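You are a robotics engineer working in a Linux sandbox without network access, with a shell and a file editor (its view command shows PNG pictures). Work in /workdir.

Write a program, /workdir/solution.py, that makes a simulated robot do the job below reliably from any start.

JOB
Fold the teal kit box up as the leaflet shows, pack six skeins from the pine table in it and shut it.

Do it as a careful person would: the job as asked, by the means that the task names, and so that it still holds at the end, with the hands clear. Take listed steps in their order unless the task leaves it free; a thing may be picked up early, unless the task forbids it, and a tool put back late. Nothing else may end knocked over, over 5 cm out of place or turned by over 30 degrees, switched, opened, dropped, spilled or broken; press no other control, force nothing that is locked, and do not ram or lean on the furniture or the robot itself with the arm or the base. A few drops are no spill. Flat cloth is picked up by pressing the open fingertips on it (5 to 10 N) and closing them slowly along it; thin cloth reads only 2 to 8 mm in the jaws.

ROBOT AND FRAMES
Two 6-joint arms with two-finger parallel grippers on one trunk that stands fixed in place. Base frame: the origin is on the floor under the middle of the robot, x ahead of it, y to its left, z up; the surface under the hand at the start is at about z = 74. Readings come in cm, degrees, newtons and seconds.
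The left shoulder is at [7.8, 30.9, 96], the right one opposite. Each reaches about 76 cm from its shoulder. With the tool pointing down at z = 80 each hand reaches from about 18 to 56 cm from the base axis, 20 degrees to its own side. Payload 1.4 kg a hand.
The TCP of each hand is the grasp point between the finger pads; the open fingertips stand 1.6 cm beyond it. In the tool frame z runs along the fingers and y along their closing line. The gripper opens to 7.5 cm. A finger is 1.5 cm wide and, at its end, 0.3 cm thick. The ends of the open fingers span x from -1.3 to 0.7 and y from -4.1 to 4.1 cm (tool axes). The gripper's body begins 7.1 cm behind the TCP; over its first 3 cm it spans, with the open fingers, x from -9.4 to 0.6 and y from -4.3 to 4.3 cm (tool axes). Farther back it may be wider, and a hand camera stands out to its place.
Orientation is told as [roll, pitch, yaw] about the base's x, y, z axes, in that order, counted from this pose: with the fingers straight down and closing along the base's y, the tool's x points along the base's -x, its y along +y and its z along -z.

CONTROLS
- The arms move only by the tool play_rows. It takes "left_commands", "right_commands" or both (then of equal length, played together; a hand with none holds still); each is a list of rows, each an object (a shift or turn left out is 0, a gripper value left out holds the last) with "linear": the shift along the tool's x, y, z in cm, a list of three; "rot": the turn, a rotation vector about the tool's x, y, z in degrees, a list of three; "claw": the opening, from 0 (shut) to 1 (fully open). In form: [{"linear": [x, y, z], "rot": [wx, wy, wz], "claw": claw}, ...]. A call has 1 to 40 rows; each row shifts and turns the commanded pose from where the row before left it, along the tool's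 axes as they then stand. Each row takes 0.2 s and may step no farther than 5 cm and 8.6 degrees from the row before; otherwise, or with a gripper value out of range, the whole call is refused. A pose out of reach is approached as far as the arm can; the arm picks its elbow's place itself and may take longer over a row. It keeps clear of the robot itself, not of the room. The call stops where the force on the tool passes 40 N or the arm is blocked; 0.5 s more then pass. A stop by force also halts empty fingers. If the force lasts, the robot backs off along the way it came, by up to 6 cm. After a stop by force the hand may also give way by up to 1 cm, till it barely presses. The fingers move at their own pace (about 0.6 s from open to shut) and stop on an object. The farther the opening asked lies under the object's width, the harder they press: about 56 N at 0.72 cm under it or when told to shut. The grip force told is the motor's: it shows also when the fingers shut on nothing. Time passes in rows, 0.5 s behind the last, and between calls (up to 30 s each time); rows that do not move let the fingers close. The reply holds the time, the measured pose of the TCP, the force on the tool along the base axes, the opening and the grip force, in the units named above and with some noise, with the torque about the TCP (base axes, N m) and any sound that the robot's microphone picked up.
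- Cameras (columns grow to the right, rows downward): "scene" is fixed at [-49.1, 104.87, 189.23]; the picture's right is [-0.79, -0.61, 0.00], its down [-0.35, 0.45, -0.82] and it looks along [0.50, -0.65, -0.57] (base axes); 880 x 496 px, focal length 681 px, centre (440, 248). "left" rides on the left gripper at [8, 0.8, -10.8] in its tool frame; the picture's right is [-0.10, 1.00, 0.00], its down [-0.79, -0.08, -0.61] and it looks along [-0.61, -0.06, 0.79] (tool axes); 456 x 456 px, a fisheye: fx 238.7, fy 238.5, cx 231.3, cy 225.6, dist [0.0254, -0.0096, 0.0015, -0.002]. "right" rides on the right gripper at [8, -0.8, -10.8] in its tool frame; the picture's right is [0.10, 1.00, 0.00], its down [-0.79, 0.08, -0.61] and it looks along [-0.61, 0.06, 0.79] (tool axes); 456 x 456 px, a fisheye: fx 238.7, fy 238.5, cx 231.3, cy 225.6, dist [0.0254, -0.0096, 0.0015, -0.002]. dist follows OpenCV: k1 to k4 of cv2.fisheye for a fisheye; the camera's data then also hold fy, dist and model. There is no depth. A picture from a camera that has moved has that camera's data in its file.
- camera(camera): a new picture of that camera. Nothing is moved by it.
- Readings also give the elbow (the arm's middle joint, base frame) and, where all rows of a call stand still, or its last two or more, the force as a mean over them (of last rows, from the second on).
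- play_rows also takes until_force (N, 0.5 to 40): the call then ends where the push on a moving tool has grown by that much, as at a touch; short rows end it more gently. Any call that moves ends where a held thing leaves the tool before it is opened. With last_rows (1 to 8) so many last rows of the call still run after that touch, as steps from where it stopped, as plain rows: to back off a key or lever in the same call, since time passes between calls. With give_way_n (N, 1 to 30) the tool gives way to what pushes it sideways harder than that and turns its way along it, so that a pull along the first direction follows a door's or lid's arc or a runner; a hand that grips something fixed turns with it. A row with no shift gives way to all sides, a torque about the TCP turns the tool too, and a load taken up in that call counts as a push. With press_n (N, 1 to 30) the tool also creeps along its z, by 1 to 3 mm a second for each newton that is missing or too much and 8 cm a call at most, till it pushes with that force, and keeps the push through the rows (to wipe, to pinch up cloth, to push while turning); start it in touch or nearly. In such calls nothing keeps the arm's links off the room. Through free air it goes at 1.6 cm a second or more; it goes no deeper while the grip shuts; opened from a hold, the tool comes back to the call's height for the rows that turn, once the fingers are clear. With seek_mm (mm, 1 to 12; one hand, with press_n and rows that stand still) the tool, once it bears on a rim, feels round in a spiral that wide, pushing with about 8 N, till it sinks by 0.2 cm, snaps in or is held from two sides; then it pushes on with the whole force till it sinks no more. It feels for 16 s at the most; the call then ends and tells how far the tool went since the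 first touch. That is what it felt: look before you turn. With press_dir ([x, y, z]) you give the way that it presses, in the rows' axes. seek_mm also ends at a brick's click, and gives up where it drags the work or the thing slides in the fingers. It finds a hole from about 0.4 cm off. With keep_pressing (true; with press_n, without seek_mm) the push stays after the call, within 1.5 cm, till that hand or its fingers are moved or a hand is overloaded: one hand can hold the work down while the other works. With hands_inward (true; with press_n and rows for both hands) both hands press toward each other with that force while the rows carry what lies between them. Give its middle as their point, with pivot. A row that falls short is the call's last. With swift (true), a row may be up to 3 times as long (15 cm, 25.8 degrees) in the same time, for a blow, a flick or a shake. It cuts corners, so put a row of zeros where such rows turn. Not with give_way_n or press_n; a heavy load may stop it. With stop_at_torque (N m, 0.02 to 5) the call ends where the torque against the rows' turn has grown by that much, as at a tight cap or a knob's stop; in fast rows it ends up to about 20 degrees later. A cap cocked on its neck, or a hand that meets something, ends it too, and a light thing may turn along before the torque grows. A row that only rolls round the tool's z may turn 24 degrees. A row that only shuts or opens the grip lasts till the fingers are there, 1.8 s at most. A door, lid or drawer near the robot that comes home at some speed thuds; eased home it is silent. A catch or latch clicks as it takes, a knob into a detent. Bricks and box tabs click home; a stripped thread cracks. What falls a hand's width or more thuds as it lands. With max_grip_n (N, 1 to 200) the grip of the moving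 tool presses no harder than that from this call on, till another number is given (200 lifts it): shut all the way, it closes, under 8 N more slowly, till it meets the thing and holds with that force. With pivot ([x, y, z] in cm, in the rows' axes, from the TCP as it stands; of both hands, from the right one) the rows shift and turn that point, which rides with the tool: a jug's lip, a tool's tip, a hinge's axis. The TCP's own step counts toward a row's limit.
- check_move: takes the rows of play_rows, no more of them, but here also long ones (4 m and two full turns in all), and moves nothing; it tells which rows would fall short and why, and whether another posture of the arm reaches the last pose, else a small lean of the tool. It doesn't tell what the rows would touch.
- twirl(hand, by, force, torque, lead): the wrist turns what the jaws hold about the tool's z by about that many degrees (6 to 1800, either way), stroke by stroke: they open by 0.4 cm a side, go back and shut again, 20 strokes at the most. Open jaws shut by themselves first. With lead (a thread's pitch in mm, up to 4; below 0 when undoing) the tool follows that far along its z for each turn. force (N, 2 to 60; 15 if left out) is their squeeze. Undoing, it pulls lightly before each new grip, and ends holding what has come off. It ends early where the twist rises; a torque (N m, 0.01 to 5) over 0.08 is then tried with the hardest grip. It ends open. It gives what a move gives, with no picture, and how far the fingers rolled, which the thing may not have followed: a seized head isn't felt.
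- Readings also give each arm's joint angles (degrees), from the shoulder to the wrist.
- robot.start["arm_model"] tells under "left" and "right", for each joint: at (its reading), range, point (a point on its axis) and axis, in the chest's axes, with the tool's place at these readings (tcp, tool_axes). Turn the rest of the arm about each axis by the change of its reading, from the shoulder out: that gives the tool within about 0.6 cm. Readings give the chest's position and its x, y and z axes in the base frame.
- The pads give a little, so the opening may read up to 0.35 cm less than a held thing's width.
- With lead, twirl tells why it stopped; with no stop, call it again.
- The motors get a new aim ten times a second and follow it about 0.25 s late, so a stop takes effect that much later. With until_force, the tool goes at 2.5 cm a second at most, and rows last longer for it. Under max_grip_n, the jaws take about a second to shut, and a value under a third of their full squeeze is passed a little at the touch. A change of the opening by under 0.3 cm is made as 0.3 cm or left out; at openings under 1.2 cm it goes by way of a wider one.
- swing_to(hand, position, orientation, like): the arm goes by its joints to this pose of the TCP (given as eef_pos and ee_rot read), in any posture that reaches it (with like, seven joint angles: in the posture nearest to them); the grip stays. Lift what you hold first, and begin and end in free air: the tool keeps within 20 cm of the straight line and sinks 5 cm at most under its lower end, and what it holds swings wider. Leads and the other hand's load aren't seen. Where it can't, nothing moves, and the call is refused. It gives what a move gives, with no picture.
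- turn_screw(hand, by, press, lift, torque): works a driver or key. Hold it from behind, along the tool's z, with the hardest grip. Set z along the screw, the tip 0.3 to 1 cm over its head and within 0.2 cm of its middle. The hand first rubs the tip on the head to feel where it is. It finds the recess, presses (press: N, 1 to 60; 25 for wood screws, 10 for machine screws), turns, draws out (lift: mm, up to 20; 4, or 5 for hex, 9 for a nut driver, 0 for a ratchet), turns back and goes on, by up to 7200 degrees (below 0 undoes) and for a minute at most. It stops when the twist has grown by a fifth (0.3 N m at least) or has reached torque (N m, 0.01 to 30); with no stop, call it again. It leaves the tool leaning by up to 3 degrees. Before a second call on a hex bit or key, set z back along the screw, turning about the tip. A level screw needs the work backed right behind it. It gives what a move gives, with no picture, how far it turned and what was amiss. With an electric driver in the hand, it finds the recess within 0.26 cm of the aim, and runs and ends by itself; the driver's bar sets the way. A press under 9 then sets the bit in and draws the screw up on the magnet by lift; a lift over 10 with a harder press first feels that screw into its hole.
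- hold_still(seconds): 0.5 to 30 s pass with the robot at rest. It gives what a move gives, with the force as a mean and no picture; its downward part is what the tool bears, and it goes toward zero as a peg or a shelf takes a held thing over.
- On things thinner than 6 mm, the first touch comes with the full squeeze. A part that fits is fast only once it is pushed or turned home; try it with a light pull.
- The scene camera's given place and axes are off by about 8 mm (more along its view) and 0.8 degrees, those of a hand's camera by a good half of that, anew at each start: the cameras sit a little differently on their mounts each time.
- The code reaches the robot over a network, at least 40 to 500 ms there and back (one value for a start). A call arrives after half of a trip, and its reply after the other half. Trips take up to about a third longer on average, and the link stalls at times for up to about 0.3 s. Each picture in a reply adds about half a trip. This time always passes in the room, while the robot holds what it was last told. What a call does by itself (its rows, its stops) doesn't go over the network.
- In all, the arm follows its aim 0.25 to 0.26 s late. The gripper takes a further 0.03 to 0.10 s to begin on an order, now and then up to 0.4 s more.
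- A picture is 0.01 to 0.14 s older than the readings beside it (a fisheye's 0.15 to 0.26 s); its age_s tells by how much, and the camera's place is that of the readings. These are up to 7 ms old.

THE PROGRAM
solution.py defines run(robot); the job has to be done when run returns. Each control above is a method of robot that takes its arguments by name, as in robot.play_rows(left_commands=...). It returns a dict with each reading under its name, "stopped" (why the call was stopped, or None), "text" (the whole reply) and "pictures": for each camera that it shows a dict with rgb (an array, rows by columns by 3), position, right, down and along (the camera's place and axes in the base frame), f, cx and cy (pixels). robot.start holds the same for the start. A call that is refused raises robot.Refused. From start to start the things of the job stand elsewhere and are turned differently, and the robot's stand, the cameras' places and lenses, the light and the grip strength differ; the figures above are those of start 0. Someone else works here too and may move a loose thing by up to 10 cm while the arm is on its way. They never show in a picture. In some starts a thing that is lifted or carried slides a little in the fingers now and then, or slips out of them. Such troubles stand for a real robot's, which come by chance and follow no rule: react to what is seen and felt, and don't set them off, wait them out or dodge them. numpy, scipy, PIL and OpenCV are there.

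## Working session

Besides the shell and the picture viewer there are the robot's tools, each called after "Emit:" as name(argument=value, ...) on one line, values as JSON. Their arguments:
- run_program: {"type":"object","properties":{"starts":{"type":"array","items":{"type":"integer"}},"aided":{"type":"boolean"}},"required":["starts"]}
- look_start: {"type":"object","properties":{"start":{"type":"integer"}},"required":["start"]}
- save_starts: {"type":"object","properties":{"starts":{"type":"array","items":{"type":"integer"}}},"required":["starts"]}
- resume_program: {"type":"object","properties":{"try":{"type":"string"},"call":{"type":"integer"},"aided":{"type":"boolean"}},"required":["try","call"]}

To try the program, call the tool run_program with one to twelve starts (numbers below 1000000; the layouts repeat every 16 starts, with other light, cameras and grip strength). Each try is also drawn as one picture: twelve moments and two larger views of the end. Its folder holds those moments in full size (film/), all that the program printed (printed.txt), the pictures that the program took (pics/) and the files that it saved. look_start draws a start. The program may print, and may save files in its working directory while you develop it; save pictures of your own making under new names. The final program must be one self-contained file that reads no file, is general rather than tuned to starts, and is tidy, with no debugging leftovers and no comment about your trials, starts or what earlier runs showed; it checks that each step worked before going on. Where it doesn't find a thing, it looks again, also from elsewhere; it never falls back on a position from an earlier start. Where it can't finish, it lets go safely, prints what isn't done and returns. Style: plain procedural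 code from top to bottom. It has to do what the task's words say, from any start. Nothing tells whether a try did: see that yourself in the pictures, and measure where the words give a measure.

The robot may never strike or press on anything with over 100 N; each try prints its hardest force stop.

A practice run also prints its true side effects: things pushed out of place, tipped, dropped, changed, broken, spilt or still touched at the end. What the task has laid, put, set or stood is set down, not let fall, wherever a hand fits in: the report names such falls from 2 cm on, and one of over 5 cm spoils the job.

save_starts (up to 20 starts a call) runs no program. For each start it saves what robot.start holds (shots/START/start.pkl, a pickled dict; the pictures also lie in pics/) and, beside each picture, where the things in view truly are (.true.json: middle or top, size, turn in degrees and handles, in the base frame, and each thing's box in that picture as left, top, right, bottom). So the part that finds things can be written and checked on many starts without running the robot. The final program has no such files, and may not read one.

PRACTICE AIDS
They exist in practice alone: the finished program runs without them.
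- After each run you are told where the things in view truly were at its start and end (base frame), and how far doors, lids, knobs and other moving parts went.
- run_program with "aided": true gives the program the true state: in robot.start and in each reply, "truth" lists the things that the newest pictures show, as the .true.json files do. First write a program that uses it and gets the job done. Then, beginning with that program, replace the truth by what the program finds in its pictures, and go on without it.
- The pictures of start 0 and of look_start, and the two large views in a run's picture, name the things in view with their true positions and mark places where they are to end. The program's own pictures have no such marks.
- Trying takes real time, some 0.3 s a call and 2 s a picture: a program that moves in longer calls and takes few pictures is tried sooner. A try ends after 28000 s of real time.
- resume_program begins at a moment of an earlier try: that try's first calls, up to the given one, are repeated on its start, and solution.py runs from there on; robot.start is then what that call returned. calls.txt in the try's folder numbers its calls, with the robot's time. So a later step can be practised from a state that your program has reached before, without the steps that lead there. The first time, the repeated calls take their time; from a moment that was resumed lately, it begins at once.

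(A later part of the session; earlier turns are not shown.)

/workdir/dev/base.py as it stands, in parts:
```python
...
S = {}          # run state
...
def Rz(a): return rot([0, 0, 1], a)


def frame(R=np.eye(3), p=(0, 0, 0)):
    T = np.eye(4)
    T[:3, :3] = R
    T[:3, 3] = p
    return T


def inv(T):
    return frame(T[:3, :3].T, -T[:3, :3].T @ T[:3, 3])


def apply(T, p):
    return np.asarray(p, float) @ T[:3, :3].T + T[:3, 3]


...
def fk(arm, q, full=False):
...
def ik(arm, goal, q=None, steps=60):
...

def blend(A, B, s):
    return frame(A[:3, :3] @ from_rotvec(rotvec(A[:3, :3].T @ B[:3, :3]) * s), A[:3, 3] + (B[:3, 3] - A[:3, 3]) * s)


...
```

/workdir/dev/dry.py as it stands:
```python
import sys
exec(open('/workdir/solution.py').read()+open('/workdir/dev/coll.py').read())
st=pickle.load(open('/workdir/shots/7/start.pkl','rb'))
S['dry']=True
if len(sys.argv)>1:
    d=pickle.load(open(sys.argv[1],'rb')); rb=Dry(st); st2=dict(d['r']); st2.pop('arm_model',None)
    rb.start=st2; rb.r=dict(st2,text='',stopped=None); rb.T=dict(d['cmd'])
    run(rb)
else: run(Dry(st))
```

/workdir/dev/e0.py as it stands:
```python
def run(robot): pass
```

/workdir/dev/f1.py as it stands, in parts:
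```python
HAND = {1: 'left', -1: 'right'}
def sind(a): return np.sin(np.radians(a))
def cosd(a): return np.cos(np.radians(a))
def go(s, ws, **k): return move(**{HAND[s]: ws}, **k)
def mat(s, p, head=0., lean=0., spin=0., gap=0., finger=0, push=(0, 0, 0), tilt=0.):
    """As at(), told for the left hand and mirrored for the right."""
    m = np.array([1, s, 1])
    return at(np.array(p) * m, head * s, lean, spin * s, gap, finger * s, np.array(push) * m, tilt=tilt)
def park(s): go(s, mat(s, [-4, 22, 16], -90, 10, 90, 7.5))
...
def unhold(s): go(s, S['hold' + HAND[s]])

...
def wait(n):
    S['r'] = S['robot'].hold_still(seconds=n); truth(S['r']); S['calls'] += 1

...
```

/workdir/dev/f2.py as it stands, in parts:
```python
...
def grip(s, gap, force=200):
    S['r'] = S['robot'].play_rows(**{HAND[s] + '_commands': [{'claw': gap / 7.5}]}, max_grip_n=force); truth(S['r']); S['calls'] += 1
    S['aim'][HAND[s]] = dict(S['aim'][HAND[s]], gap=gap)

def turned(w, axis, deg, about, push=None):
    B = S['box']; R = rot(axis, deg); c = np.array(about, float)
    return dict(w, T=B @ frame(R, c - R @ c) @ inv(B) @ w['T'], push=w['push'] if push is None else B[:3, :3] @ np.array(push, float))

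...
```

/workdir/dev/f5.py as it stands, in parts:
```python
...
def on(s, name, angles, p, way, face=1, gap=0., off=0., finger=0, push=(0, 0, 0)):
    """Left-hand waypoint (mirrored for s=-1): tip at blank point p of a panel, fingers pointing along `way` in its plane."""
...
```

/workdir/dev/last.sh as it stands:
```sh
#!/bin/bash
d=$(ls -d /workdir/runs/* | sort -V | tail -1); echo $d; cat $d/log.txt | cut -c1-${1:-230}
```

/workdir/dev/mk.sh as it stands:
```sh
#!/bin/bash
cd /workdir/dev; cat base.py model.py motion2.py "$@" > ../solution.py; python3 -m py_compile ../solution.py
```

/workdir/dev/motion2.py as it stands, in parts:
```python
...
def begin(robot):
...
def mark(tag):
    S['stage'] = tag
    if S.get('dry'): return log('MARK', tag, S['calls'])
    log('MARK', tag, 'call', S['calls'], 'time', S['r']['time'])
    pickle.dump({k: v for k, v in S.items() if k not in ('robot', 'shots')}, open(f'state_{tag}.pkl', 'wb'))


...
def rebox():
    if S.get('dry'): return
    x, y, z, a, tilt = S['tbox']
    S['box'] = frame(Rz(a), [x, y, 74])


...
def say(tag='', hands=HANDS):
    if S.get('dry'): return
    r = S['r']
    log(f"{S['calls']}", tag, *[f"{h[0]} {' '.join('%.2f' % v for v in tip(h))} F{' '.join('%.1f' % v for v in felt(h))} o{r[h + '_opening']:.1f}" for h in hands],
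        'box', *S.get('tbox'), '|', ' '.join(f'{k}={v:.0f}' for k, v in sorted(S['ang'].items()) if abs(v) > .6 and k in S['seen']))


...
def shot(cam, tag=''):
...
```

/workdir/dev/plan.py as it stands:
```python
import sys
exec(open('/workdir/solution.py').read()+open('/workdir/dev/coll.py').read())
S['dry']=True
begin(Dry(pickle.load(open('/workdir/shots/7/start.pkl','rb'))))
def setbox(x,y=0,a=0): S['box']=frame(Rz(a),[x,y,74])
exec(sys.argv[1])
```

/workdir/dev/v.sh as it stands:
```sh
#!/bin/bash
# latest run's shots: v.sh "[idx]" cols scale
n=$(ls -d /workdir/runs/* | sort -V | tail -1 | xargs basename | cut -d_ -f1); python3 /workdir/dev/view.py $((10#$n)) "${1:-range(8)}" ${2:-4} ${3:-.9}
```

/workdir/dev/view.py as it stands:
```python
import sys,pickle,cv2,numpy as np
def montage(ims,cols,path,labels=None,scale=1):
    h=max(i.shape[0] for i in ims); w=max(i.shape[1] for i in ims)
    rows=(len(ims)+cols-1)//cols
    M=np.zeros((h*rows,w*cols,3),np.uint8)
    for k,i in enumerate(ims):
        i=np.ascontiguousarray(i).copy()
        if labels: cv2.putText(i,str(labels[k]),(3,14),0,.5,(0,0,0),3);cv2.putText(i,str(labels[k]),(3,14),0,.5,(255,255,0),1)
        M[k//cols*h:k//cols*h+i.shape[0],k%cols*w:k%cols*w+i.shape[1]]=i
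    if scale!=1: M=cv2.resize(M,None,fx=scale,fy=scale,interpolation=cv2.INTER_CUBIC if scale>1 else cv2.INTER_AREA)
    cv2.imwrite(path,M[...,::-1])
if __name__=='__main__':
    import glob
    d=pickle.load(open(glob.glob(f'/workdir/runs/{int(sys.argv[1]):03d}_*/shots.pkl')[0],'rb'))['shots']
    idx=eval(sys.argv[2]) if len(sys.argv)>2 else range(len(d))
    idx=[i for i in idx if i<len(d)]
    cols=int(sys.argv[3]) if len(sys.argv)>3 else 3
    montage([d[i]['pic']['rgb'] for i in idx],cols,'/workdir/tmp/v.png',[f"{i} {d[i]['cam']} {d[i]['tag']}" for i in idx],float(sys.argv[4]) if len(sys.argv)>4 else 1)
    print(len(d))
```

```bash
cd /workdir/dev; python3 plan.py "
for h in HANDS:
  a=S['arm'][h]; print(a['at'], a['range'].tolist())
  T,p,ax=fk(a,np.array([0,0,90,0,90,0.]),True); print(p.round(2)); print(ax.round(3)); print(T.round(2))
"; python3 - <<'E'
import pickle,numpy as np
for i in range(16):
    s=pickle.load(open(f'/workdir/shots/{i}/start.pkl','rb'))
    print(i,s['chest position'],np.round(s['chest axes'][0],4),s['arm_model']['left']['point'][0],s['left_eef_pos'],s['right_eef_pos'])
E
```

```text
[16.   13.   91.24 75.62 89.78 16.  ] [[-148.0, 173.0], [-88.0, 118.0], [2.0, 175.0], [-88.0, 88.0], [2.0, 178.0], [-118.0, 118.0]]
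[[  6.02  29.99  91.92]
 [  8.02  29.99  96.01]
 [  8.02  29.98 122.41]
 [ 32.52  29.98 128.41]
 [ 39.92  29.98 132.35]
 [ 43.45  29.97 128.41]]
[[ 0.  0. -1.]
 [ 0.  1.  0.]
 [ 0.  1. -0.]
 [ 0.  1.  0.]
 [-0.  0.  1.]
 [-1.  0. -0.]]
[[  0.     0.     1.    56.55]
 [  0.     1.    -0.    29.97]
 [ -1.     0.     0.   124.01]
 [  0.     0.     0.     1.  ]]
[32.98 18.95 88.66 72.04 89.53 32.79] [[-148.0, 173.0], [-88.0, 118.0], [2.0, 175.0], [-88.0, 88.0], [2.0, 178.0], [-118.0, 118.0]]
[[  6.   -30.01  91.92]
 [  8.   -30.01  96.01]
 [  8.   -30.01 122.41]
 [ 32.5  -30.02 128.41]
 [ 39.9  -30.02 132.36]
 [ 43.43 -30.02 128.41]]
[[ 0.  0.  1.]
 [ 0.  1.  0.]
 [ 0.  1.  0.]
 [ 0.  1.  0.]
 [ 0. -0. -1.]
 [ 1. -0.  0.]]
[[  0.     0.     1.    56.54]
 [ -0.     1.    -0.   -30.03]
 [ -1.    -0.     0.   124.02]
 [  0.     0.     0.     1.  ]]
0 [-0.01, 0.0, 95.99] [ 1.e+00 -4.e-04  0.e+00] [6.0, 30.0, -4.09] [28.47, 43.61, 95.2] [23.77, -48.88, 99.5]
1 [-0.01, -0.0, 96.02] [ 1.e+00 -4.e-04  0.e+00] [6.0, 30.0, -4.09] [27.09, 44.89, 99.21] [25.24, -47.59, 98.21]
2 [0.01, 0.0, 96.02] [ 1.e+00 -4.e-04  0.e+00] [6.0, 30.0, -4.09] [31.43, 10.46, 95.18] [37.27, -28.02, 95.19]
3 [0.0, -0.0, 96.02] [ 1.e+00 -4.e-04  0.e+00] [6.0, 30.0, -4.09] [34.02, 50.55, 95.32] [35.43, -17.16, 95.22]
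4 [0.01, 0.01, 96.0] [ 1.e+00 -4.e-04  0.e+00] [6.0, 30.0, -4.09] [26.34, 7.34, 101.43] [28.49, -56.97, 95.29]
5 [-0.01, -0.0, 96.02] [ 1.e+00 -4.e-04  0.e+00] [6.0, 30.0, -4.09] [27.57, 44.45, 95.2] [36.08, -15.96, 95.35]
6 [-0.0, -0.01, 96.01] [ 1.e+00 -4.e-04  0.e+00] [6.0, 30.0, -4.09] [27.0, 4.52, 95.26] [32.56, -22.21, 97.56]
7 [0.01, -0.01, 96.01] [ 1.e+00 -4.e-04  0.e+00] [6.0, 30.0, -4.09] [33.54, 20.77, 97.48] [31.62, -10.39, 95.23]
8 [-0.0, -0.0, 96.0] [ 1.e+00 -4.e-04  0.e+00] [6.0, 30.0, -4.09] [28.38, 43.14, 94.98] [32.8, -21.81, 95.19]
9 [0.0, -0.01, 96.0] [ 1.e+00 -4.e-04  0.e+00] [6.0, 30.0, -4.09] [33.72, 51.09, 95.33] [28.79, -16.9, 99.5]
10 [0.0, 0.0, 96.0] [ 1.e+00 -4.e-04  0.e+00] [6.0, 30.0, -4.09] [33.76, 20.55, 95.17] [28.04, -43.72, 100.03]
11 [0.01, 0.0, 96.03] [ 1.e+00 -4.e-04  0.e+00] [6.0, 30.0, -4.09] [33.61, 21.09, 95.22] [28.92, -42.53, 100.58]
12 [-0.01, 0.0, 95.98] [ 1.e+00 -4.e-04  0.e+00] [6.0, 30.0, -4.09] [35.17, 48.52, 95.2] [34.01, -19.97, 95.23]
13 [0.02, -0.01, 96.01] [ 1.e+00 -4.e-04  0.e+00] [6.0, 30.0, -4.09] [31.97, 9.11, 95.3] [29.33, -15.85, 101.24]
14 [0.01, 0.03, 96.0] [ 1.e+00 -4.e-04  0.e+00] [6.0, 30.0, -4.09] [30.18, 14.18, 101.23] [31.44, -11.19, 95.32]
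15 [0.03, -0.01, 96.0] [ 1.e+00 -4.e-04  0.e+00] [6.0, 30.0, -4.09] [30.09, 14.69, 100.35] [36.03, -16.03, 95.23]
```

```bash
cd /workdir/dev; python3 - <<'E'
s=open('base.py').read()
a=s.index('def ik('); b=s.index('def blend')
s=s[:a]+'''def ik(arm, goal, q=None, steps=0):
    """Joint angles for a pose of the TCP, and by how many degrees (or cm of reach) they miss the arm's range."""
    if 'zero' not in arm:
        arm['zero'] = fk(arm, [0, 0, 90, 0, 90, 0], True)
    T0, p, a = arm['zero']
    wrist0 = np.array([p[4, 0], p[5, 1], p[5, 2]])
    wrist = apply(goal @ inv(T0), wrist0) - p[0]
    turn = np.degrees(np.arctan2(wrist[1], wrist[0]))
    R = Rz(-turn) @ goal[:3, :3] @ T0[:3, :3].T
    pitch, yaw, roll = Rot.from_matrix(R).as_euler('YZX', degrees=True)
    flat = lambda v: complex(v[2], v[0])
    upper, fore = flat(p[2] - p[1]), flat(p[3] - p[2])
    span = complex(wrist[2], np.hypot(*wrist[:2])) - flat(p[1] - p[0]) - flat(wrist0 - p[3]) * np.exp(1j * np.radians(pitch))
    bend = np.arccos(np.clip((abs(span)**2 - abs(upper)**2 - abs(fore)**2) / (2 * abs(upper) * abs(fore)), -1, 1)) - np.angle(fore / upper)
    lean = np.degrees(np.angle(span / (upper + fore * np.exp(1j * bend))))
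    bend = np.degrees(bend)
    q = np.array([turn * a[0, 2], lean, 90 + bend, pitch - lean - bend, 90 + yaw * a[4, 2], roll * a[5, 0]])
    held = np.clip(q, *arm['range'].T)
    return held, np.abs(q - held).max() + max(0, abs(span) - abs(upper) - abs(fore)) * 10


'''+s[b:]
open('base.py','w').write(s)
E
./mk.sh f1.py f2.py f4.py f5.py e0.py
python3 plan.py "
rng=np.random.default_rng(0)
for h in HANDS:
  arm=S['arm'][h]; E=[]
  for i in range(200):
    q=rng.uniform([-60,-20,40,-60,20,-110],[60,60,150,80,160,110]); T=fk(arm,q); q2,e=ik(arm,T); T2=fk(arm,q2); E.append([np.abs(q-q2).max(),np.linalg.norm(T[:3,3]-T2[:3,3])])
  print(np.percentile(E,[50,90,100],axis=0))
for bx in (30,36):
  setbox(bx); print('box',bx)
  A=reach(1,[on(1,'wingL',dict(back=b,wingL=a),(21,12.3),-125,-1) for b,a in ((53,0),(70,0),(90,0),(90,45),(90,90),(90,120),(90,155),(70,155),(53,155),(35,155))])
"
```

```text
[[2.48472436e-02 1.33592903e-02]
 [5.34792909e-02 2.07210005e-02]
 [1.80006336e+02 3.88491264e-02]]
[[0.03013003 0.01294245]
 [0.05730178 0.01921132]
 [0.10395806 0.02465045]]
box 30
  q [  6.  69.  41.  88.  32. -80.] err 11.4 lim 0 j4 tab 6.9 plat 19.6
  q [  7.  38.  86.  65.  33. -77.] err 0.0 lim 23 j4 tab 11.0 plat 24.0
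  q [ 10.  12. 121.  33.  36. -73.] err 0.0 lim 34 j5 tab 11.9 plat 18.1
  q [ 26. -13. 153. -14.  75. -11.] err 0.0 lim 22 j3 tab 11.9 plat 5.2
  q [ 53.  -4. 142.   1. 131.  38.] err 0.0 lim 33 j3 tab 11.9 plat -0.5
  q [ 58.  19. 112.  47. 145.  87.] err 0.0 lim 31 j6 tab 11.9 plat 2.1
  q [ 55.  49.  66.  88. 135. 118.] err 17.1 lim 0 j4 tab 11.5 plat 9.7
  q [ 45.  76.  14.  88. 128. 113.] err 45.2 lim 0 j4 tab 13.6 plat 12.5
  q [ 39.  80.  14.  88. 122.  99.] err 104.5 lim 0 j4 tab 10.0 plat 12.8
  q [ 35.  86.  14.  88. 117.  87.] err 168.1 lim 0 j4 tab 5.7 plat 12.6
box 36
  q [  6.  83.  14.  88.  32. -81.] err 71.2 lim 0 j4 tab 4.8 plat 17.4
  q [  6.  54.  59.  78.  33. -79.] err 0.0 lim 10 j4 tab 11.0 plat 22.1
  q [  8.  24. 104.  40.  36. -76.] err 0.0 lim 34 j5 tab 11.9 plat 24.0
  q [ 21.   0. 142. -14.  70. -15.] err 0.0 lim 33 j3 tab 11.9 plat 11.2
  q [ 44.   5. 135.  -6. 125.  29.] err 0.0 lim 40 j3 tab 11.9 plat 5.5
  q [ 50.  23. 106.  37. 144.  74.] err 0.0 lim 34 j5 tab 11.9 plat 8.1
  q [ 49.  59.  47.  88. 139. 118.] err 15.9 lim 0 j4 tab 11.6 plat 17.2
  q [ 41.  77.  14.  88. 130. 108.] err 81.1 lim 0 j4 tab 12.3 plat 13.3
  q [ 35.  80.  14.  88. 124.  95.] err 147.3 lim 0 j4 tab 9.1 plat 13.5
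  q [ 32.  86.  14.  88. 119.  84.] err 216.0 lim 0 j4 tab 5.2 plat 13.2
```

```bash
cd /workdir/dev; cat > f6.py <<'E'

def grab_front(s, y=7, lean=30):
    w = lambda z, gap, f=0: mat(s, [-6.5, y, z], -90, lean, 0, gap, 0, (0, 0, -f))
    go(s, [w(10, 4), w(2.7, 4)]); go(s, w(2.7, 1.2), speed=5); grip(s, 0, 25); go(s, w(2.7, 0, 4)); say('grab', [HAND[s]])
    S['hold' + HAND[s]] = [w(2.7, 0), w(2.7, 4), w(2.7, 4), w(11, 4)]

def back_ear(s, top=150):
    H = [HAND[s]]; n = 'bear' + 'RL'[s > 0]
    def w(a, gap=0., z=2.5):
        d = np.array([cosd(a), -sind(a), 0])
        return mat(s, np.array([6.55, 9.75, z]) + 3.2 * d, 0, 0, -a, gap)
    a0 = -21
    go(s, [w(a0, 5, 9), w(a0, 5)]); say('down', H)
    go(s, w(a0, .6), speed=5); grip(s, 0); say('pinch', H)
    go(s, [w(a) for a in np.linspace(a0, top, 12)], speed=8); wait(6); say('top', H)
    go(s, [w(a) for a in np.linspace(top, top * .58, 5)], speed=8)
    go(s, [w(top * .58, 3), w(top * .58, 3, 9)], speed=10); say('free', H)

def tip_back(s, to, top=62, t0=-38):
    H = [HAND[s]]
    w = lambda z, gap: mat(s, [2.5 - (z - 2.2) * sind(-t0), 9.75, 2.2 + (z - 2.2) * cosd(t0)], 0, 0, 0, gap, tilt=t0)
    go(s, [w(9, 4), w(2.2, 4)]); go(s, w(2.2, .6), speed=5); grip(s, 0); say('pinch', H)
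    B0 = S['box']; B1 = frame(Rz(to[2]), [to[0], to[1], 74]); ws = []
    for b in np.linspace(0, top, 9):
        S['box'] = blend(B0, B1, min(1, b / 40))
        ws.append(turned(w(2.2, 0), [0, 1, 0], b, [6.9, 0, 0], [0, 0, -min(b / 3, 5)]))
    go(s, ws, speed=8); say('top', H); wait(5); say('top', H); shot(HAND[-s]); shot('scene')
    go(s, [turned(w(2.2, 0), [0, 1, 0], b, [6.9, 0, 0]) for b in np.linspace(top, 33, 4)], speed=8); say('33', H)
    return w
E
cat > e9.py <<'E'

def run(robot):
    begin(robot); rebox()
    unhold(1); park(1)
    grab_front(-1); back_ear(1); unhold(-1); park(-1); rebox()
    grab_front(1); back_ear(-1); unhold(1); park(-1); rebox(); shot('right'); mark('bears')
E
./mk.sh f1.py f2.py f4.py f5.py f6.py e9.py; python3 dry.py ../runs/040_start7/state_locked.pkl
```

```text
resumed /workdir/runs/040_start7/state_locked.pkl
UNREACHABLE 125 right [9.52, -8.64, 2.5] [29.0, 83.0, 14.0, 83.0, 90.0, 8.0] 0.51
TIGHT 125 hands 4.4 finger/body
TIGHT 127 hands 4.4 finger/body
MARK bears 131
```

```bash
cd /workdir/dev; python3 - <<'E'
s=open('f6.py').read()
s=s.replace("def grab_front(s, y=7, lean=30):","def grab_front(s, y=7, lean=30, to=None):")
s=s.replace("go(s, w(2.7, 0, 4)); say('grab'","""
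    if to: S['box'] = frame(Rz(to[2]), [to[0], to[1], 74]); go(s, w(2.7, 0, 0), speed=5)
    go(s, w(2.7, 0, 4)); say('grab'""").replace("grip(s, 0, 25); \n","grip(s, 0, 25)\n")
open('f6.py','w').write(s)
E
sed -i 's/grab_front(-1);/grab_front(-1, to=(36.5, 0, 0));/' e9.py
./mk.sh f1.py f2.py f4.py f5.py f6.py e9.py; python3 dry.py ../runs/040_start7/state_locked.pkl
```

```text
resumed /workdir/runs/040_start7/state_locked.pkl
TIGHT 113 hands 4.5 body/finger
TIGHT 115 hands 4.5 body/finger
MARK bears 132
```

Emit:
resume_program(try="040_start7", call=102, aided=true)

```text
start 7: the program ran to its end; ended at 281 s after 30 calls; force stops 0; side effects: none; picture: runs/041_start7/film.png
truly, at the start (base frame, cm): teal kit box middle [38.8, 3.0, 74.1], turned -88.0 degrees; skein middle [23.3, -20.6, 75.3], turned -82.0 degrees; teal kit box inside top [39.0, 3.0, 74.3], turned -88.0 degrees; skein middle [47.6, 26.2, 75.3], turned -132.0 degrees; skein middle [30.4, 23.2, 75.3], turned -168.0 degrees; skein middle [47.4, -24.0, 75.3], turned 50.0 degrees; skein middle [39.3, 24.1, 75.3], turned -139.0 degrees; skein middle [30.8, -19.7, 75.3], turned -31.0 degrees; teal kit box right front ear middle [29.7, -9.3, 74.1], turned to -0.0 degrees (shut 90.0, open 0.0); teal kit box right side middle [39.2, -9.0, 74.1], turned to 0.0 degrees (shut 90.0, open 0.0); teal kit box left side middle [38.5, 15.0, 74.1], turned to 0.0 degrees (shut 90.0, open 0.0); teal kit box left front ear middle [29.0, 14.7, 74.1], turned to -0.0 degrees (shut 90.0, open 0.0); teal kit box front wall middle [29.5, 2.7, 74.1], turned to -0.0 degrees (shut 90.0, open 0.0); teal kit box wall top middle [26.8, 2.7, 74.1], turned to -0.0 degrees (shut 90.0, open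 0.0); teal kit box inner wall middle [24.2, 2.6, 74.1], turned to -0.0 degrees (shut 90.0, open 0.0); teal kit box right back ear middle [48.4, -8.7, 74.1], turned to 0.0 degrees (shut 90.0, open 0.0)
truly, at the end (base frame, cm): teal kit box middle [36.9, 0.0, 74.2], turned -90.0 degrees; skein middle [23.3, -20.6, 75.3], turned -82.0 degrees; teal kit box inside top [37.1, 0.0, 74.3], turned -90.0 degrees; skein middle [47.6, 26.2, 75.3], turned -132.0 degrees; skein middle [30.4, 23.2, 75.3], turned -168.0 degrees; skein middle [47.4, -24.0, 75.3], turned 50.0 degrees; skein middle [39.2, 24.3, 75.3], turned -138.0 degrees; skein middle [30.8, -19.7, 75.3], turned -31.0 degrees; teal kit box left front ear middle [30.3, 6.6, 76.5], turned to 89.6 degrees (shut 90.0, open 0.0); teal kit box wall top middle [30.3, -0.1, 78.9], turned to 79.9 degrees (shut 90.0, open 0.0); teal kit box left side middle [36.9, 9.6, 76.5], turned to 90.6 degrees (shut 90.0, open 0.0); teal kit box inner wall middle [30.7, -0.1, 76.7], turned to 99.1 degrees (shut 90.0, open 0.0); teal kit box front wall middle [30.0, -0.1, 76.5], turned to 89.5 degrees (shut 90.0, open 0.0); teal kit box left back ear middle [43.6, 7.0, 76.5], turned to 87.8 degrees (shut 90.0, open 0.0); teal kit box right side middle [37.0, -9.7, 76.5], turned to 90.7 degrees (shut 90.0, open 0.0); teal kit box back wall middle [46.2, 0.0, 74.2], turned to -0.0 degrees (shut 90.0, open 0.0)
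truly, parts that move: teal kit box right front ear turns from 90 (shut) to 0 (open) degrees: -0 at the start, -0 to -0 on the way, -0 at the end; teal kit box right side turns from 90 (shut) to 0 (open) degrees: 0 at the start, 0 to 90.7 on the way, 90.7 at the end; teal kit box left side turns from 90 (shut) to 0 (open) degrees: 0 at the start, 0 to 90.7 on the way, 90.6 at the end; teal kit box left front ear turns from 90 (shut) to 0 (open) degrees: -0 at the start, -0 to 90 on the way, 89.6 at the end; teal kit box front wall turns from 90 (shut) to 0 (open) degrees: -0 at the start, -0 to 90.5 on the way, 89.5 at the end; teal kit box wall top turns from 90 (shut) to 0 (open) degrees: -0 at the start, -0 to 85.6 on the way, 79.9 at the end; teal kit box inner wall turns from 90 (shut) to 0 (open) degrees: -0 at the start, -0 to 110.6 on the way, 99.1 at the end; teal kit box right back ear turns from 90 (shut) to 0 (open) degrees: 0 at the start, -21.1 to 149.6 on the way, 87 at the end
```

```bash
cd /workdir/dev; ./last.sh; cat ../runs/041_start7/printed.txt | head; cp ../runs/041_start7/film.png ../tmp/f.png
```

```text
/workdir/runs/041_start7
resumed /workdir/runs/040_start7/state_locked.pkl
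109 grab r -6.66 -7.30 2.45 F-0.0 -0.2 -3.1 o0.9 box 36.5 0.0 74.2 0.0 0 | bearR=-21 fearL=90 front=90 inner=100 rim=80 sideL=89 sideR=89
110 down l 9.37 10.90 2.84 F0.1 -0.1 -0.7 o5.0 box 36.5 0.0 74.1 0.0 0 | bearL=-21 front=90 inner=100 rim=80 sideL=89 sideR=89
112 pinch l 9.33 10.89 2.68 F-0.0 0.1 -0.0 o0.2 box 36.5 0.0 74.2 0.0 0 | bearL=-21 front=90 inner=100 rim=80 sideL=89 sideR=89
114 top l 4.01 8.14 3.01 F0.2 -0.0 -1.0 o0.2 box 36.7 0.0 74.3 0.0 1 | bearL=150 fearL=90 front=90 inner=100 rim=80 sideL=91 sideR=89
116 free l 6.86 6.85 9.00 F0.2 -0.5 0.3 o3.0 box 36.6 0.0 74.2 0.0 0 | bearL=88 fearL=90 front=90 inner=100 rim=80 sideL=91 sideR=89
122 grab l -6.48 7.15 2.56 F0.2 -1.1 -6.4 o0.9 box 36.8 0.0 74.2 0.0 0 | bearL=88 fearL=90 front=90 inner=100 rim=80 sideL=91 sideR=89
123 down r 9.45 -10.94 2.73 F-0.1 0.0 -0.6 o5.0 box 36.8 0.0 74.2 0.0 0 | bearR=-21 fearL=90 front=90 inner=100 rim=80 sideL=91 sideR=89
125 pinch r 9.33 -11.19 2.48 F-0.1 0.2 0.2 o0.2 box 36.8 0.0 74.2 0.0 0 | bearR=-21 fearL=90 front=90 inner=100 rim=80 sideL=91 sideR=89
127 top r 4.18 -8.17 2.79 F-0.3 0.1 -0.3 o0.2 box 37.0 0.0 74.2 0.0 0 | bearR=150 fearL=90 front=90 inner=100 rim=80 sideL=91 sideR=90
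129 free r 6.84 -6.92 8.81 F-0.4 0.6 1.3 o3.0 box 36.9 0.0 74.2 0.0 0 | bearR=87 fearL=90 front=90 inner=100 rim=80 sideL=91 sideR=91
MARK bears call 132 time 280.6
```

View /workdir/runs/041_start7/film.png

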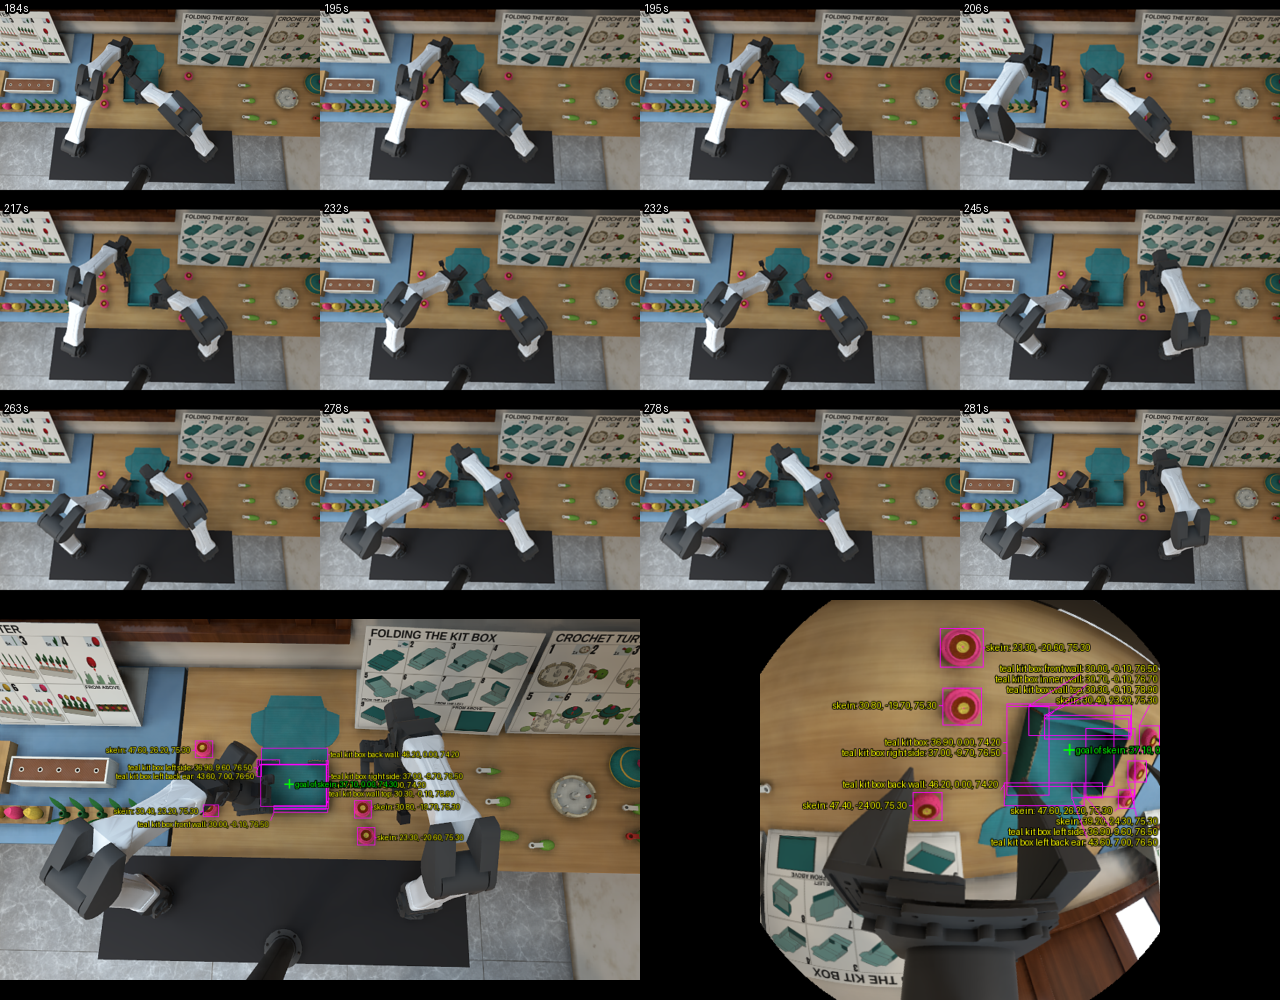

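```bash
cd /workdir/dev; cat >> f6.py <<'E'

def tip_back(s, to, top=62, t0=-38):
    H = [HAND[s]]
    w = lambda z, gap: mat(s, [2.5 - (z - 2.2) * sind(-t0), 9.75, 2.2 + (z - 2.2) * cosd(t0)], 0, 0, 0, gap, tilt=t0)
    go(s, [mat(s, [2, 9.75, 10], gap=4, tilt=t0), w(5.5, 4), w(2.2, 4)]); go(s, w(2.2, .6), speed=5); grip(s, 0); say('pinch', H)
    B0 = S['box']; B1 = frame(Rz(to[2]), [to[0], to[1], 74]); ws = []
    for b in np.linspace(0, top, 9):
        S['box'] = blend(B0, B1, min(1, b / 40))
        ws.append(turned(w(2.2, 0), [0, 1, 0], b, [6.9, 0, 0], [0, 0, -min(b / 3, 5)]))
    go(s, ws, speed=8); say('top', H); wait(5); say('top', H); shot(HAND[-s]); shot('scene')
    ws = []
    for b in np.linspace(top, 0, 9):
        S['box'] = blend(B0, B1, min(1, b / 40))
        ws.append(turned(w(2.2, 0), [0, 1, 0], b, [6.9, 0, 0]))
    go(s, ws, speed=8); say('down', H)
    grip(s, 4); go(s, [w(5.5, 4), mat(s, [2, 9.75, 10], gap=4, tilt=t0)]); say('free', H); shot(HAND[-s])

def raise_lid(s, a0=34):
    H = [HAND[s]]
    t = lambda x, z, f=(0, 0), gap=6: mat(s, [x, 11.8, z], -90, 45, 0, gap, 1, [f[0], 0, f[1]])
    e = lambda a, n, u, gap=6: t(6.9 + 16.2 * cosd(a), 16.2 * sind(a) - 2.2, (-n, u), gap)
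    x = 6.9 + 16.4 * cosd(a0) + 1.3
    go(s, [t(x, 16), t(x, 16.2 * sind(a0) - 2.2)]); shot(H[0], 'behind')
    go(s, [e(a0, 0, 0), e(a0 + 2, 2, 1.5)], speed=5); say('edge', H)
    for a, n, u in ((45, 2, 1.5), (60, 2, 1), (75, 2, 0), (92, 2, 0)):
        go(s, [e(a - 7, n, u), e(a, n, u, 4)], speed=8); say(a, H)
    wait(5); say('up', H); shot(H[0], 'up')

def twist_wing(s, top=115):
    H = [HAND[s]]
    w = lambda b, a, gap=0.: on(s, 'wingL', dict(back=b, wingL=a), (20.7, 12.2), -130, -1, gap)
    go(s, w(90, 0, .8), speed=5); grip(s, 0); say('pinch', H)
    go(s, [w(np.interp(a, [0, 50, 90, 120], [90, 75, 75, 85]), a) for a in np.linspace(0, top, 9)], speed=8); wait(5); say('top', H); shot('scene')
    go(s, [w(np.interp(a, [0, 50, 90, 120], [65, 65, 75, 85]), a) for a in np.linspace(top, top * .58, 4)], speed=8); say('rest', H)
E
cat > e9.py <<'E'

def run(robot):
    begin(robot); rebox()
    tip_back(1, (31, 0, 0)); rebox(); park(1); mark('tipped2')
    grab_front(-1, to=(33, 0, 0)); raise_lid(1); mark('raised')
    twist_wing(1); mark('twisted')
E
./mk.sh f1.py f2.py f4.py f5.py f6.py e9.py; python3 dry.py ../runs/041_start7/state_bears.pkl; python3 plan.py "
print(mat(1,[0,0,0],-90,45,0,6,1)['T'].round(2), mat(1,[0,0,0],-90,45,0,0,1)['T'].round(2))"
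```

```text
resumed /workdir/runs/041_start7/state_bears.pkl
TIGHT 133 platl 3.9 cam
TIGHT 142 platl 3.9 cam
MARK tipped2 144
MARK raised 158
TIGHT 161 hands 3.3 cam/body
TIGHT 164 hands 3.3 cam/body
MARK twisted 164
[[-2.00e-02  1.00e+00  2.00e-02  3.58e+01]
 [ 7.10e-01  3.00e-02 -7.10e-01  2.91e+00]
 [-7.10e-01  0.00e+00 -7.10e-01  7.40e+01]
 [ 0.00e+00  0.00e+00  0.00e+00  1.00e+00]] [[-2.00e-02  1.00e+00  2.00e-02  3.88e+01]
 [ 7.10e-01  3.00e-02 -7.10e-01  3.00e+00]
 [-7.10e-01  0.00e+00 -7.10e-01  7.40e+01]
 [ 0.00e+00  0.00e+00  0.00e+00  1.00e+00]]
```

```bash
cd /workdir/dev; sed -i 's/twist_wing(1)/twist_wing(1, 105)/' e9.py; ./mk.sh f1.py f2.py f4.py f5.py f6.py e9.py; python3 dry.py ../runs/041_start7/state_bears.pkl
```

```text
resumed /workdir/runs/041_start7/state_bears.pkl
TIGHT 133 platl 3.9 cam
TIGHT 142 platl 3.9 cam
MARK tipped2 144
MARK raised 158
MARK twisted 164
```

Emit:
resume_program(try="041_start7", call=132, aided=true)

```text
start 7: the program ran to its end; ended at 349 s after 32 calls; force stops 0; side effects: kit box front is still touched; kit box inner is still touched; picture: runs/042_start7/film.png
truly, at the start (base frame, cm): teal kit box middle [38.8, 3.0, 74.1], turned -88.0 degrees; skein middle [23.3, -20.6, 75.3], turned -82.0 degrees; teal kit box inside top [39.0, 3.0, 74.3], turned -88.0 degrees; skein middle [47.6, 26.2, 75.3], turned -132.0 degrees; skein middle [30.4, 23.2, 75.3], turned -168.0 degrees; skein middle [47.4, -24.0, 75.3], turned 50.0 degrees; skein middle [39.3, 24.1, 75.3], turned -139.0 degrees; skein middle [30.8, -19.7, 75.3], turned -31.0 degrees; teal kit box right front ear middle [29.7, -9.3, 74.1], turned to -0.0 degrees (shut 90.0, open 0.0); teal kit box right side middle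 [39.2, -9.0, 74.1], turned to 0.0 degrees (shut 90.0, open 0.0); teal kit box left side middle [38.5, 15.0, 74.1], turned to 0.0 degrees (shut 90.0, open 0.0); teal kit box left front ear middle [29.0, 14.7, 74.1], turned to -0.0 degrees (shut 90.0, open 0.0); teal kit box front wall middle [29.5, 2.7, 74.1], turned to -0.0 degrees (shut 90.0, open 0.0); teal kit box wall top middle [26.8, 2.7, 74.1], turned to -0.0 degrees (shut 90.0, open 0.0); teal kit box inner wall middle [24.2, 2.6, 74.1], turned to -0.0 degrees (shut 90.0, open 0.0); teal kit box right back ear middle [48.4, -8.7, 74.1], turned to 0.0 degrees (shut 90.0, open 0.0)
truly, at the end (base frame, cm): teal kit box middle [33.0, -0.3, 74.2], turned -90.0 degrees; skein middle [23.3, -20.6, 75.3], turned -82.0 degrees; teal kit box inside top [33.2, -0.3, 74.3], turned -90.0 degrees; skein middle [47.6, 26.2, 75.3], turned -132.0 degrees; skein middle [30.4, 23.2, 75.3], turned -168.0 degrees; skein middle [47.4, -24.0, 75.3], turned 50.0 degrees; skein middle [39.2, 24.3, 75.3], turned -138.0 degrees; skein middle [30.8, -19.7, 75.3], turned -31.0 degrees; teal kit box right side middle [33.0, -9.9, 76.6], turned to 90.7 degrees (shut 90.0, open 0.0); teal kit box wall top middle [26.5, -0.3, 78.9], turned to 80.0 degrees (shut 90.0, open 0.0); teal kit box inner wall middle [26.8, -0.3, 76.7], turned to 100.5 degrees (shut 90.0, open 0.0); teal kit box front wall middle [26.1, -0.3, 76.6], turned to 90.0 degrees (shut 90.0, open 0.0); teal kit box right back ear middle [39.7, -7.3, 76.5], turned to 87.3 degrees (shut 90.0, open 0.0); teal kit box left lid wing middle [50.4, 10.7, 78.8], turned to 0.6 degrees (shut 90.0, open 0.0); teal kit box left back ear middle [39.7, 6.7, 76.5], turned to 87.7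 degrees (shut 90.0, open 0.0); teal kit box left side middle [33.1, 9.3, 76.5], turned to 90.7 degrees (shut 90.0, open 0.0)
truly, parts that move: teal kit box right front ear turns from 90 (shut) to 0 (open) degrees: -0 at the start, -0 to -0 on the way, -0 at the end; teal kit box right side turns from 90 (shut) to 0 (open) degrees: 0 at the start, 0 to 90.7 on the way, 90.7 at the end; teal kit box left side turns from 90 (shut) to 0 (open) degrees: 0 at the start, 0 to 90.7 on the way, 90.7 at the end; teal kit box left front ear turns from 90 (shut) to 0 (open) degrees: -0 at the start, -0 to 90 on the way, 89.6 at the end; teal kit box front wall turns from 90 (shut) to 0 (open) degrees: -0 at the start, -0 to 90.5 on the way, 90 at the end; teal kit box wall top turns from 90 (shut) to 0 (open) degrees: -0 at the start, -0 to 80.3 on the way, 80 at the end; teal kit box inner wall turns from 90 (shut) to 0 (open) degrees: -0 at the start, -0 to 100.5 on the way, 100.5 at the end; teal kit box right back ear turns from 90 (shut) to 0 (open) degrees: 0 at the start, -21.1 to 149.6 on the way, 87.3 at the end
```

```bash
cd /workdir/dev; ./last.sh; ./v.sh "range(8)" 3 .8
```

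```text
/workdir/runs/042_start7
resumed /workdir/runs/041_start7/state_bears.pkl
135 pinch l 2.65 9.63 2.21 F0.3 -0.1 -0.2 o0.2 box 36.8 0.1 74.2 -1.0 0 | bearL=88 fearL=90 front=90 inner=99 rim=80 sideL=91
136 top l 8.72 9.71 4.62 F-2.4 -0.7 -4.3 o0.2 box 36.8 0.0 80.0 0.0 56 | back=56 bearL=88 fearL=90 front=90 inner=99 rim=80 sideL=91
137 top l 8.72 9.70 4.61 F-2.4 -0.6 -4.3 o0.2 box 36.8 0.0 80.0 0.0 56 | back=56 bearL=88 fearL=90 front=90 inner=99 rim=80 sideL=91
140 down l 2.21 9.77 2.34 F1.9 -0.4 -2.1 o0.2 box 36.5 0.4 74.3 -1.0 0 | back=25 bearL=88 bearR=87 fearL=90 front=90 inner=99 rim=80 sideL=91
142 free l 1.92 9.68 10.05 F0.5 -0.1 -0.5 o4.0 box 36.5 0.4 74.1 -1.0 0 | back=24 bearL=88 bearR=87 fearL=90 front=90 inner=99 rim=80 sideL=91
MARK tipped2 call 144 time 305.9
149 grab r -6.63 -7.28 2.44 F-0.1 -0.1 -3.2 o0.9 box 33.2 -0.2 74.2 0.0 0 | back=24 bearR=87 fearL=90 front=90 inner=100 rim=80 sideL=91 sideR=91
152 edge l 19.00 11.52 7.27 F-0.2 -0.2 0.0 o6.1 box 33.1 -0.2 74.2 0.0 0 | bearL=88 bearR=87 front=90 inner=100 rim=80 sideR=91
153 45 l 17.11 11.59 9.01 F0.0 -0.4 -0.2 o4.0 box 33.1 -0.3 74.2 0.0 0 | bearL=88 bearR=87 front=90 inner=100 rim=80 sideR=91
154 60 l 13.61 11.60 11.67 F-0.1 -0.1 -0.1 o4.0 box 33.1 -0.3 74.2 0.0 0 | bearL=88 bearR=87 front=90 inner=100 rim=80 sideL=91 sideR=91
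155 75 l 9.60 11.95 12.87 F0.3 -1.1 -1.9 o4.0 box 33.1 -0.3 74.2 0.0 0 | bearL=88 bearR=87 front=90 inner=100 rim=80 sideL=91 sideR=91
156 92 l 4.82 11.90 13.65 F0.5 -1.2 -2.1 o4.0 box 33.1 -0.3 74.2 0.0 0 | back=24 bearL=88 bearR=87 front=90 inner=100 rim=80 sideL=91 sideR=91
157 up l 4.80 11.89 13.65 F0.4 -1.1 -1.9 o4.0 box 33.1 -0.3 74.2 0.0 0 | back=24 bearL=88 bearR=87 front=90 inner=100 rim=80 sideL=91 sideR=91
MARK raised call 158 time 332.6
160 pinch l 6.79 12.33 13.90 F0.3 -0.4 0.0 o0.0 box 33.1 -0.3 74.2 0.0 0 | bearL=88 bearR=87 front=90 inner=100 rim=80 sideL=91 sideR=91
162 top l 6.48 8.50 14.12 F0.3 -0.0 -0.5 o0.0 box 33.0 -0.3 74.2 0.0 0 | bearL=88 bearR=87 front=90 inner=100 rim=80 sideL=91 sideR=91
164 rest l 9.70 10.84 13.81 F-0.1 -0.1 0.2 o0.0 box 33.0 -0.3 74.2 0.0 0 | bearL=88 bearR=87 front=90 inner=100 rim=80 sideL=91 sideR=91
MARK twisted call 164 time 348.9
6
```

View /workdir/tmp/v.png

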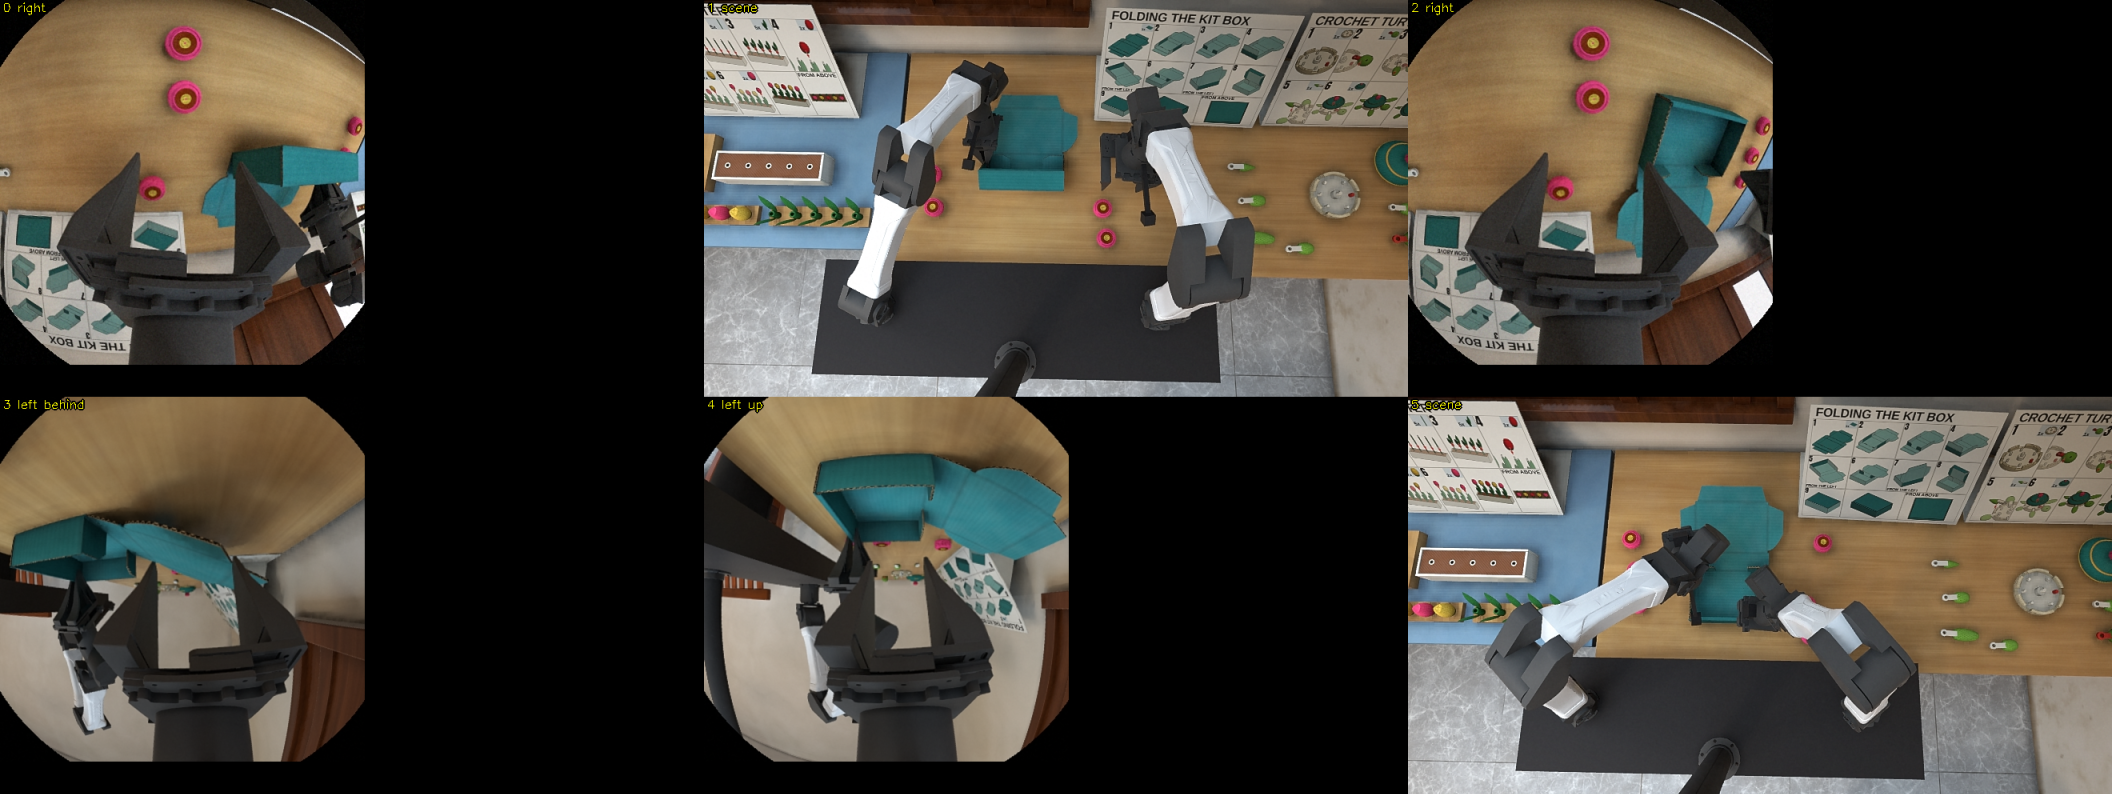

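```bash
cd /workdir/dev; sed -i 's/t = lambda x, z, f=(0, 0), gap=6: mat(s, \[x, 11.8/t = lambda x, z, f=(0, 0), gap=7.5: mat(s, [x, 11.8/; s/e = lambda a, n, u, gap=6:/e = lambda a, n, u, gap=7.5:/; s/for a, n, u in ((45, 2, 1.5), (60, 2, 1), (75, 2, 0), (92, 2, 0)):/for a, n, u in ((35, 2, 2), (45, 2, 1.5), (60, 2, 1), (75, 2, 0), (92, 2, 0)):/; s/go(s, \[e(a - 7, n, u), e(a, n, u, 4)\], speed=8); say(a, H)/go(s, [e(a - 7, n, u), e(a, n, u)], speed=8); say(a, H)/' f6.py
cat > e9.py <<'E'

def run(robot):
    begin(robot); rebox()
    grab_front(-1, to=(32, 0, 0)); raise_lid(1, 24); mark('raised')
    twist_wing(1, 105); mark('twisted')
E
./mk.sh f1.py f2.py f4.py f5.py f6.py e9.py; python3 dry.py ../runs/042_start7/state_tipped2.pkl
```

```text
resumed /workdir/runs/042_start7/state_tipped2.pkl
MARK raised 159
MARK twisted 165
```

Emit:
resume_program(try="042_start7", call=144, aided=true)

```text
start 7: the program ran to its end; ended at 350 s after 21 calls; force stops 0; side effects: kit box front is still touched; kit box inner is still touched; kit box left dust is still touched; picture: runs/043_start7/film.png
truly, at the start (base frame, cm): teal kit box middle [38.8, 3.0, 74.1], turned -88.0 degrees; skein middle [23.3, -20.6, 75.3], turned -82.0 degrees; teal kit box inside top [39.0, 3.0, 74.3], turned -88.0 degrees; skein middle [47.6, 26.2, 75.3], turned -132.0 degrees; skein middle [30.4, 23.2, 75.3], turned -168.0 degrees; skein middle [47.4, -24.0, 75.3], turned 50.0 degrees; skein middle [39.3, 24.1, 75.3], turned -139.0 degrees; skein middle [30.8, -19.7, 75.3], turned -31.0 degrees; teal kit box right front ear middle [29.7, -9.3, 74.1], turned to -0.0 degrees (shut 90.0, open 0.0); teal kit box right side middle [39.2, -9.0, 74.1], turned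 to 0.0 degrees (shut 90.0, open 0.0); teal kit box left side middle [38.5, 15.0, 74.1], turned to 0.0 degrees (shut 90.0, open 0.0); teal kit box left front ear middle [29.0, 14.7, 74.1], turned to -0.0 degrees (shut 90.0, open 0.0); teal kit box front wall middle [29.5, 2.7, 74.1], turned to -0.0 degrees (shut 90.0, open 0.0); teal kit box wall top middle [26.8, 2.7, 74.1], turned to -0.0 degrees (shut 90.0, open 0.0); teal kit box inner wall middle [24.2, 2.6, 74.1], turned to -0.0 degrees (shut 90.0, open 0.0); teal kit box right back ear middle [48.4, -8.7, 74.1], turned to 0.0 degrees (shut 90.0, open 0.0)
truly, at the end (base frame, cm): teal kit box middle [31.9, -0.2, 74.2], turned -89.0 degrees; skein middle [23.3, -20.6, 75.3], turned -82.0 degrees; teal kit box inside top [32.1, -0.2, 74.3], turned -89.0 degrees; skein middle [47.6, 26.2, 75.3], turned -132.0 degrees; skein middle [30.4, 23.2, 75.3], turned -168.0 degrees; skein middle [47.4, -24.0, 75.3], turned 50.0 degrees; skein middle [39.2, 24.3, 75.3], turned -138.0 degrees; skein middle [30.8, -19.7, 75.3], turned -31.0 degrees; teal kit box left lid wing middle [41.8, 10.0, 85.2], turned to 60.5 degrees (shut 90.0, open 0.0); teal kit box right side middle [32.0, -9.8, 76.5], turned to 90.7 degrees (shut 90.0, open 0.0); teal kit box wall top middle [25.3, -0.2, 78.9], turned to 80.1 degrees (shut 90.0, open 0.0); teal kit box inner wall middle [25.7, -0.2, 76.7], turned to 100.4 degrees (shut 90.0, open 0.0); teal kit box front wall middle [25.0, -0.2, 76.5], turned to 89.7 degrees (shut 90.0, open 0.0); teal kit box lid middle [43.2, -0.1, 84.4], turned to 3.1 degrees (shut 90.0, open 0.0); teal kit box lid flap middle [46.2, 0.0, 92.1], turned to 0.0 degrees (shut 90.0, open 0.0); teal kit box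 right back ear middle [38.6, -7.1, 76.5], turned to 88.3 degrees (shut 90.0, open 0.0)
truly, parts that move: teal kit box right front ear turns from 90 (shut) to 0 (open) degrees: -0 at the start, -0 to -0 on the way, -0 at the end; teal kit box right side turns from 90 (shut) to 0 (open) degrees: 0 at the start, 0 to 90.7 on the way, 90.7 at the end; teal kit box left side turns from 90 (shut) to 0 (open) degrees: 0 at the start, 0 to 90.7 on the way, 90.7 at the end; teal kit box left front ear turns from 90 (shut) to 0 (open) degrees: -0 at the start, -0 to -0 on the way, -0 at the end; teal kit box front wall turns from 90 (shut) to 0 (open) degrees: -0 at the start, -0 to 90.5 on the way, 89.7 at the end; teal kit box wall top turns from 90 (shut) to 0 (open) degrees: -0 at the start, -0 to 80.2 on the way, 80.1 at the end; teal kit box inner wall turns from 90 (shut) to 0 (open) degrees: -0 at the start, -0 to 100.4 on the way, 100.4 at the end; teal kit box right back ear turns from 90 (shut) to 0 (open) degrees: 0 at the start, 0 to 90 on the way, 88.3 at the end
```

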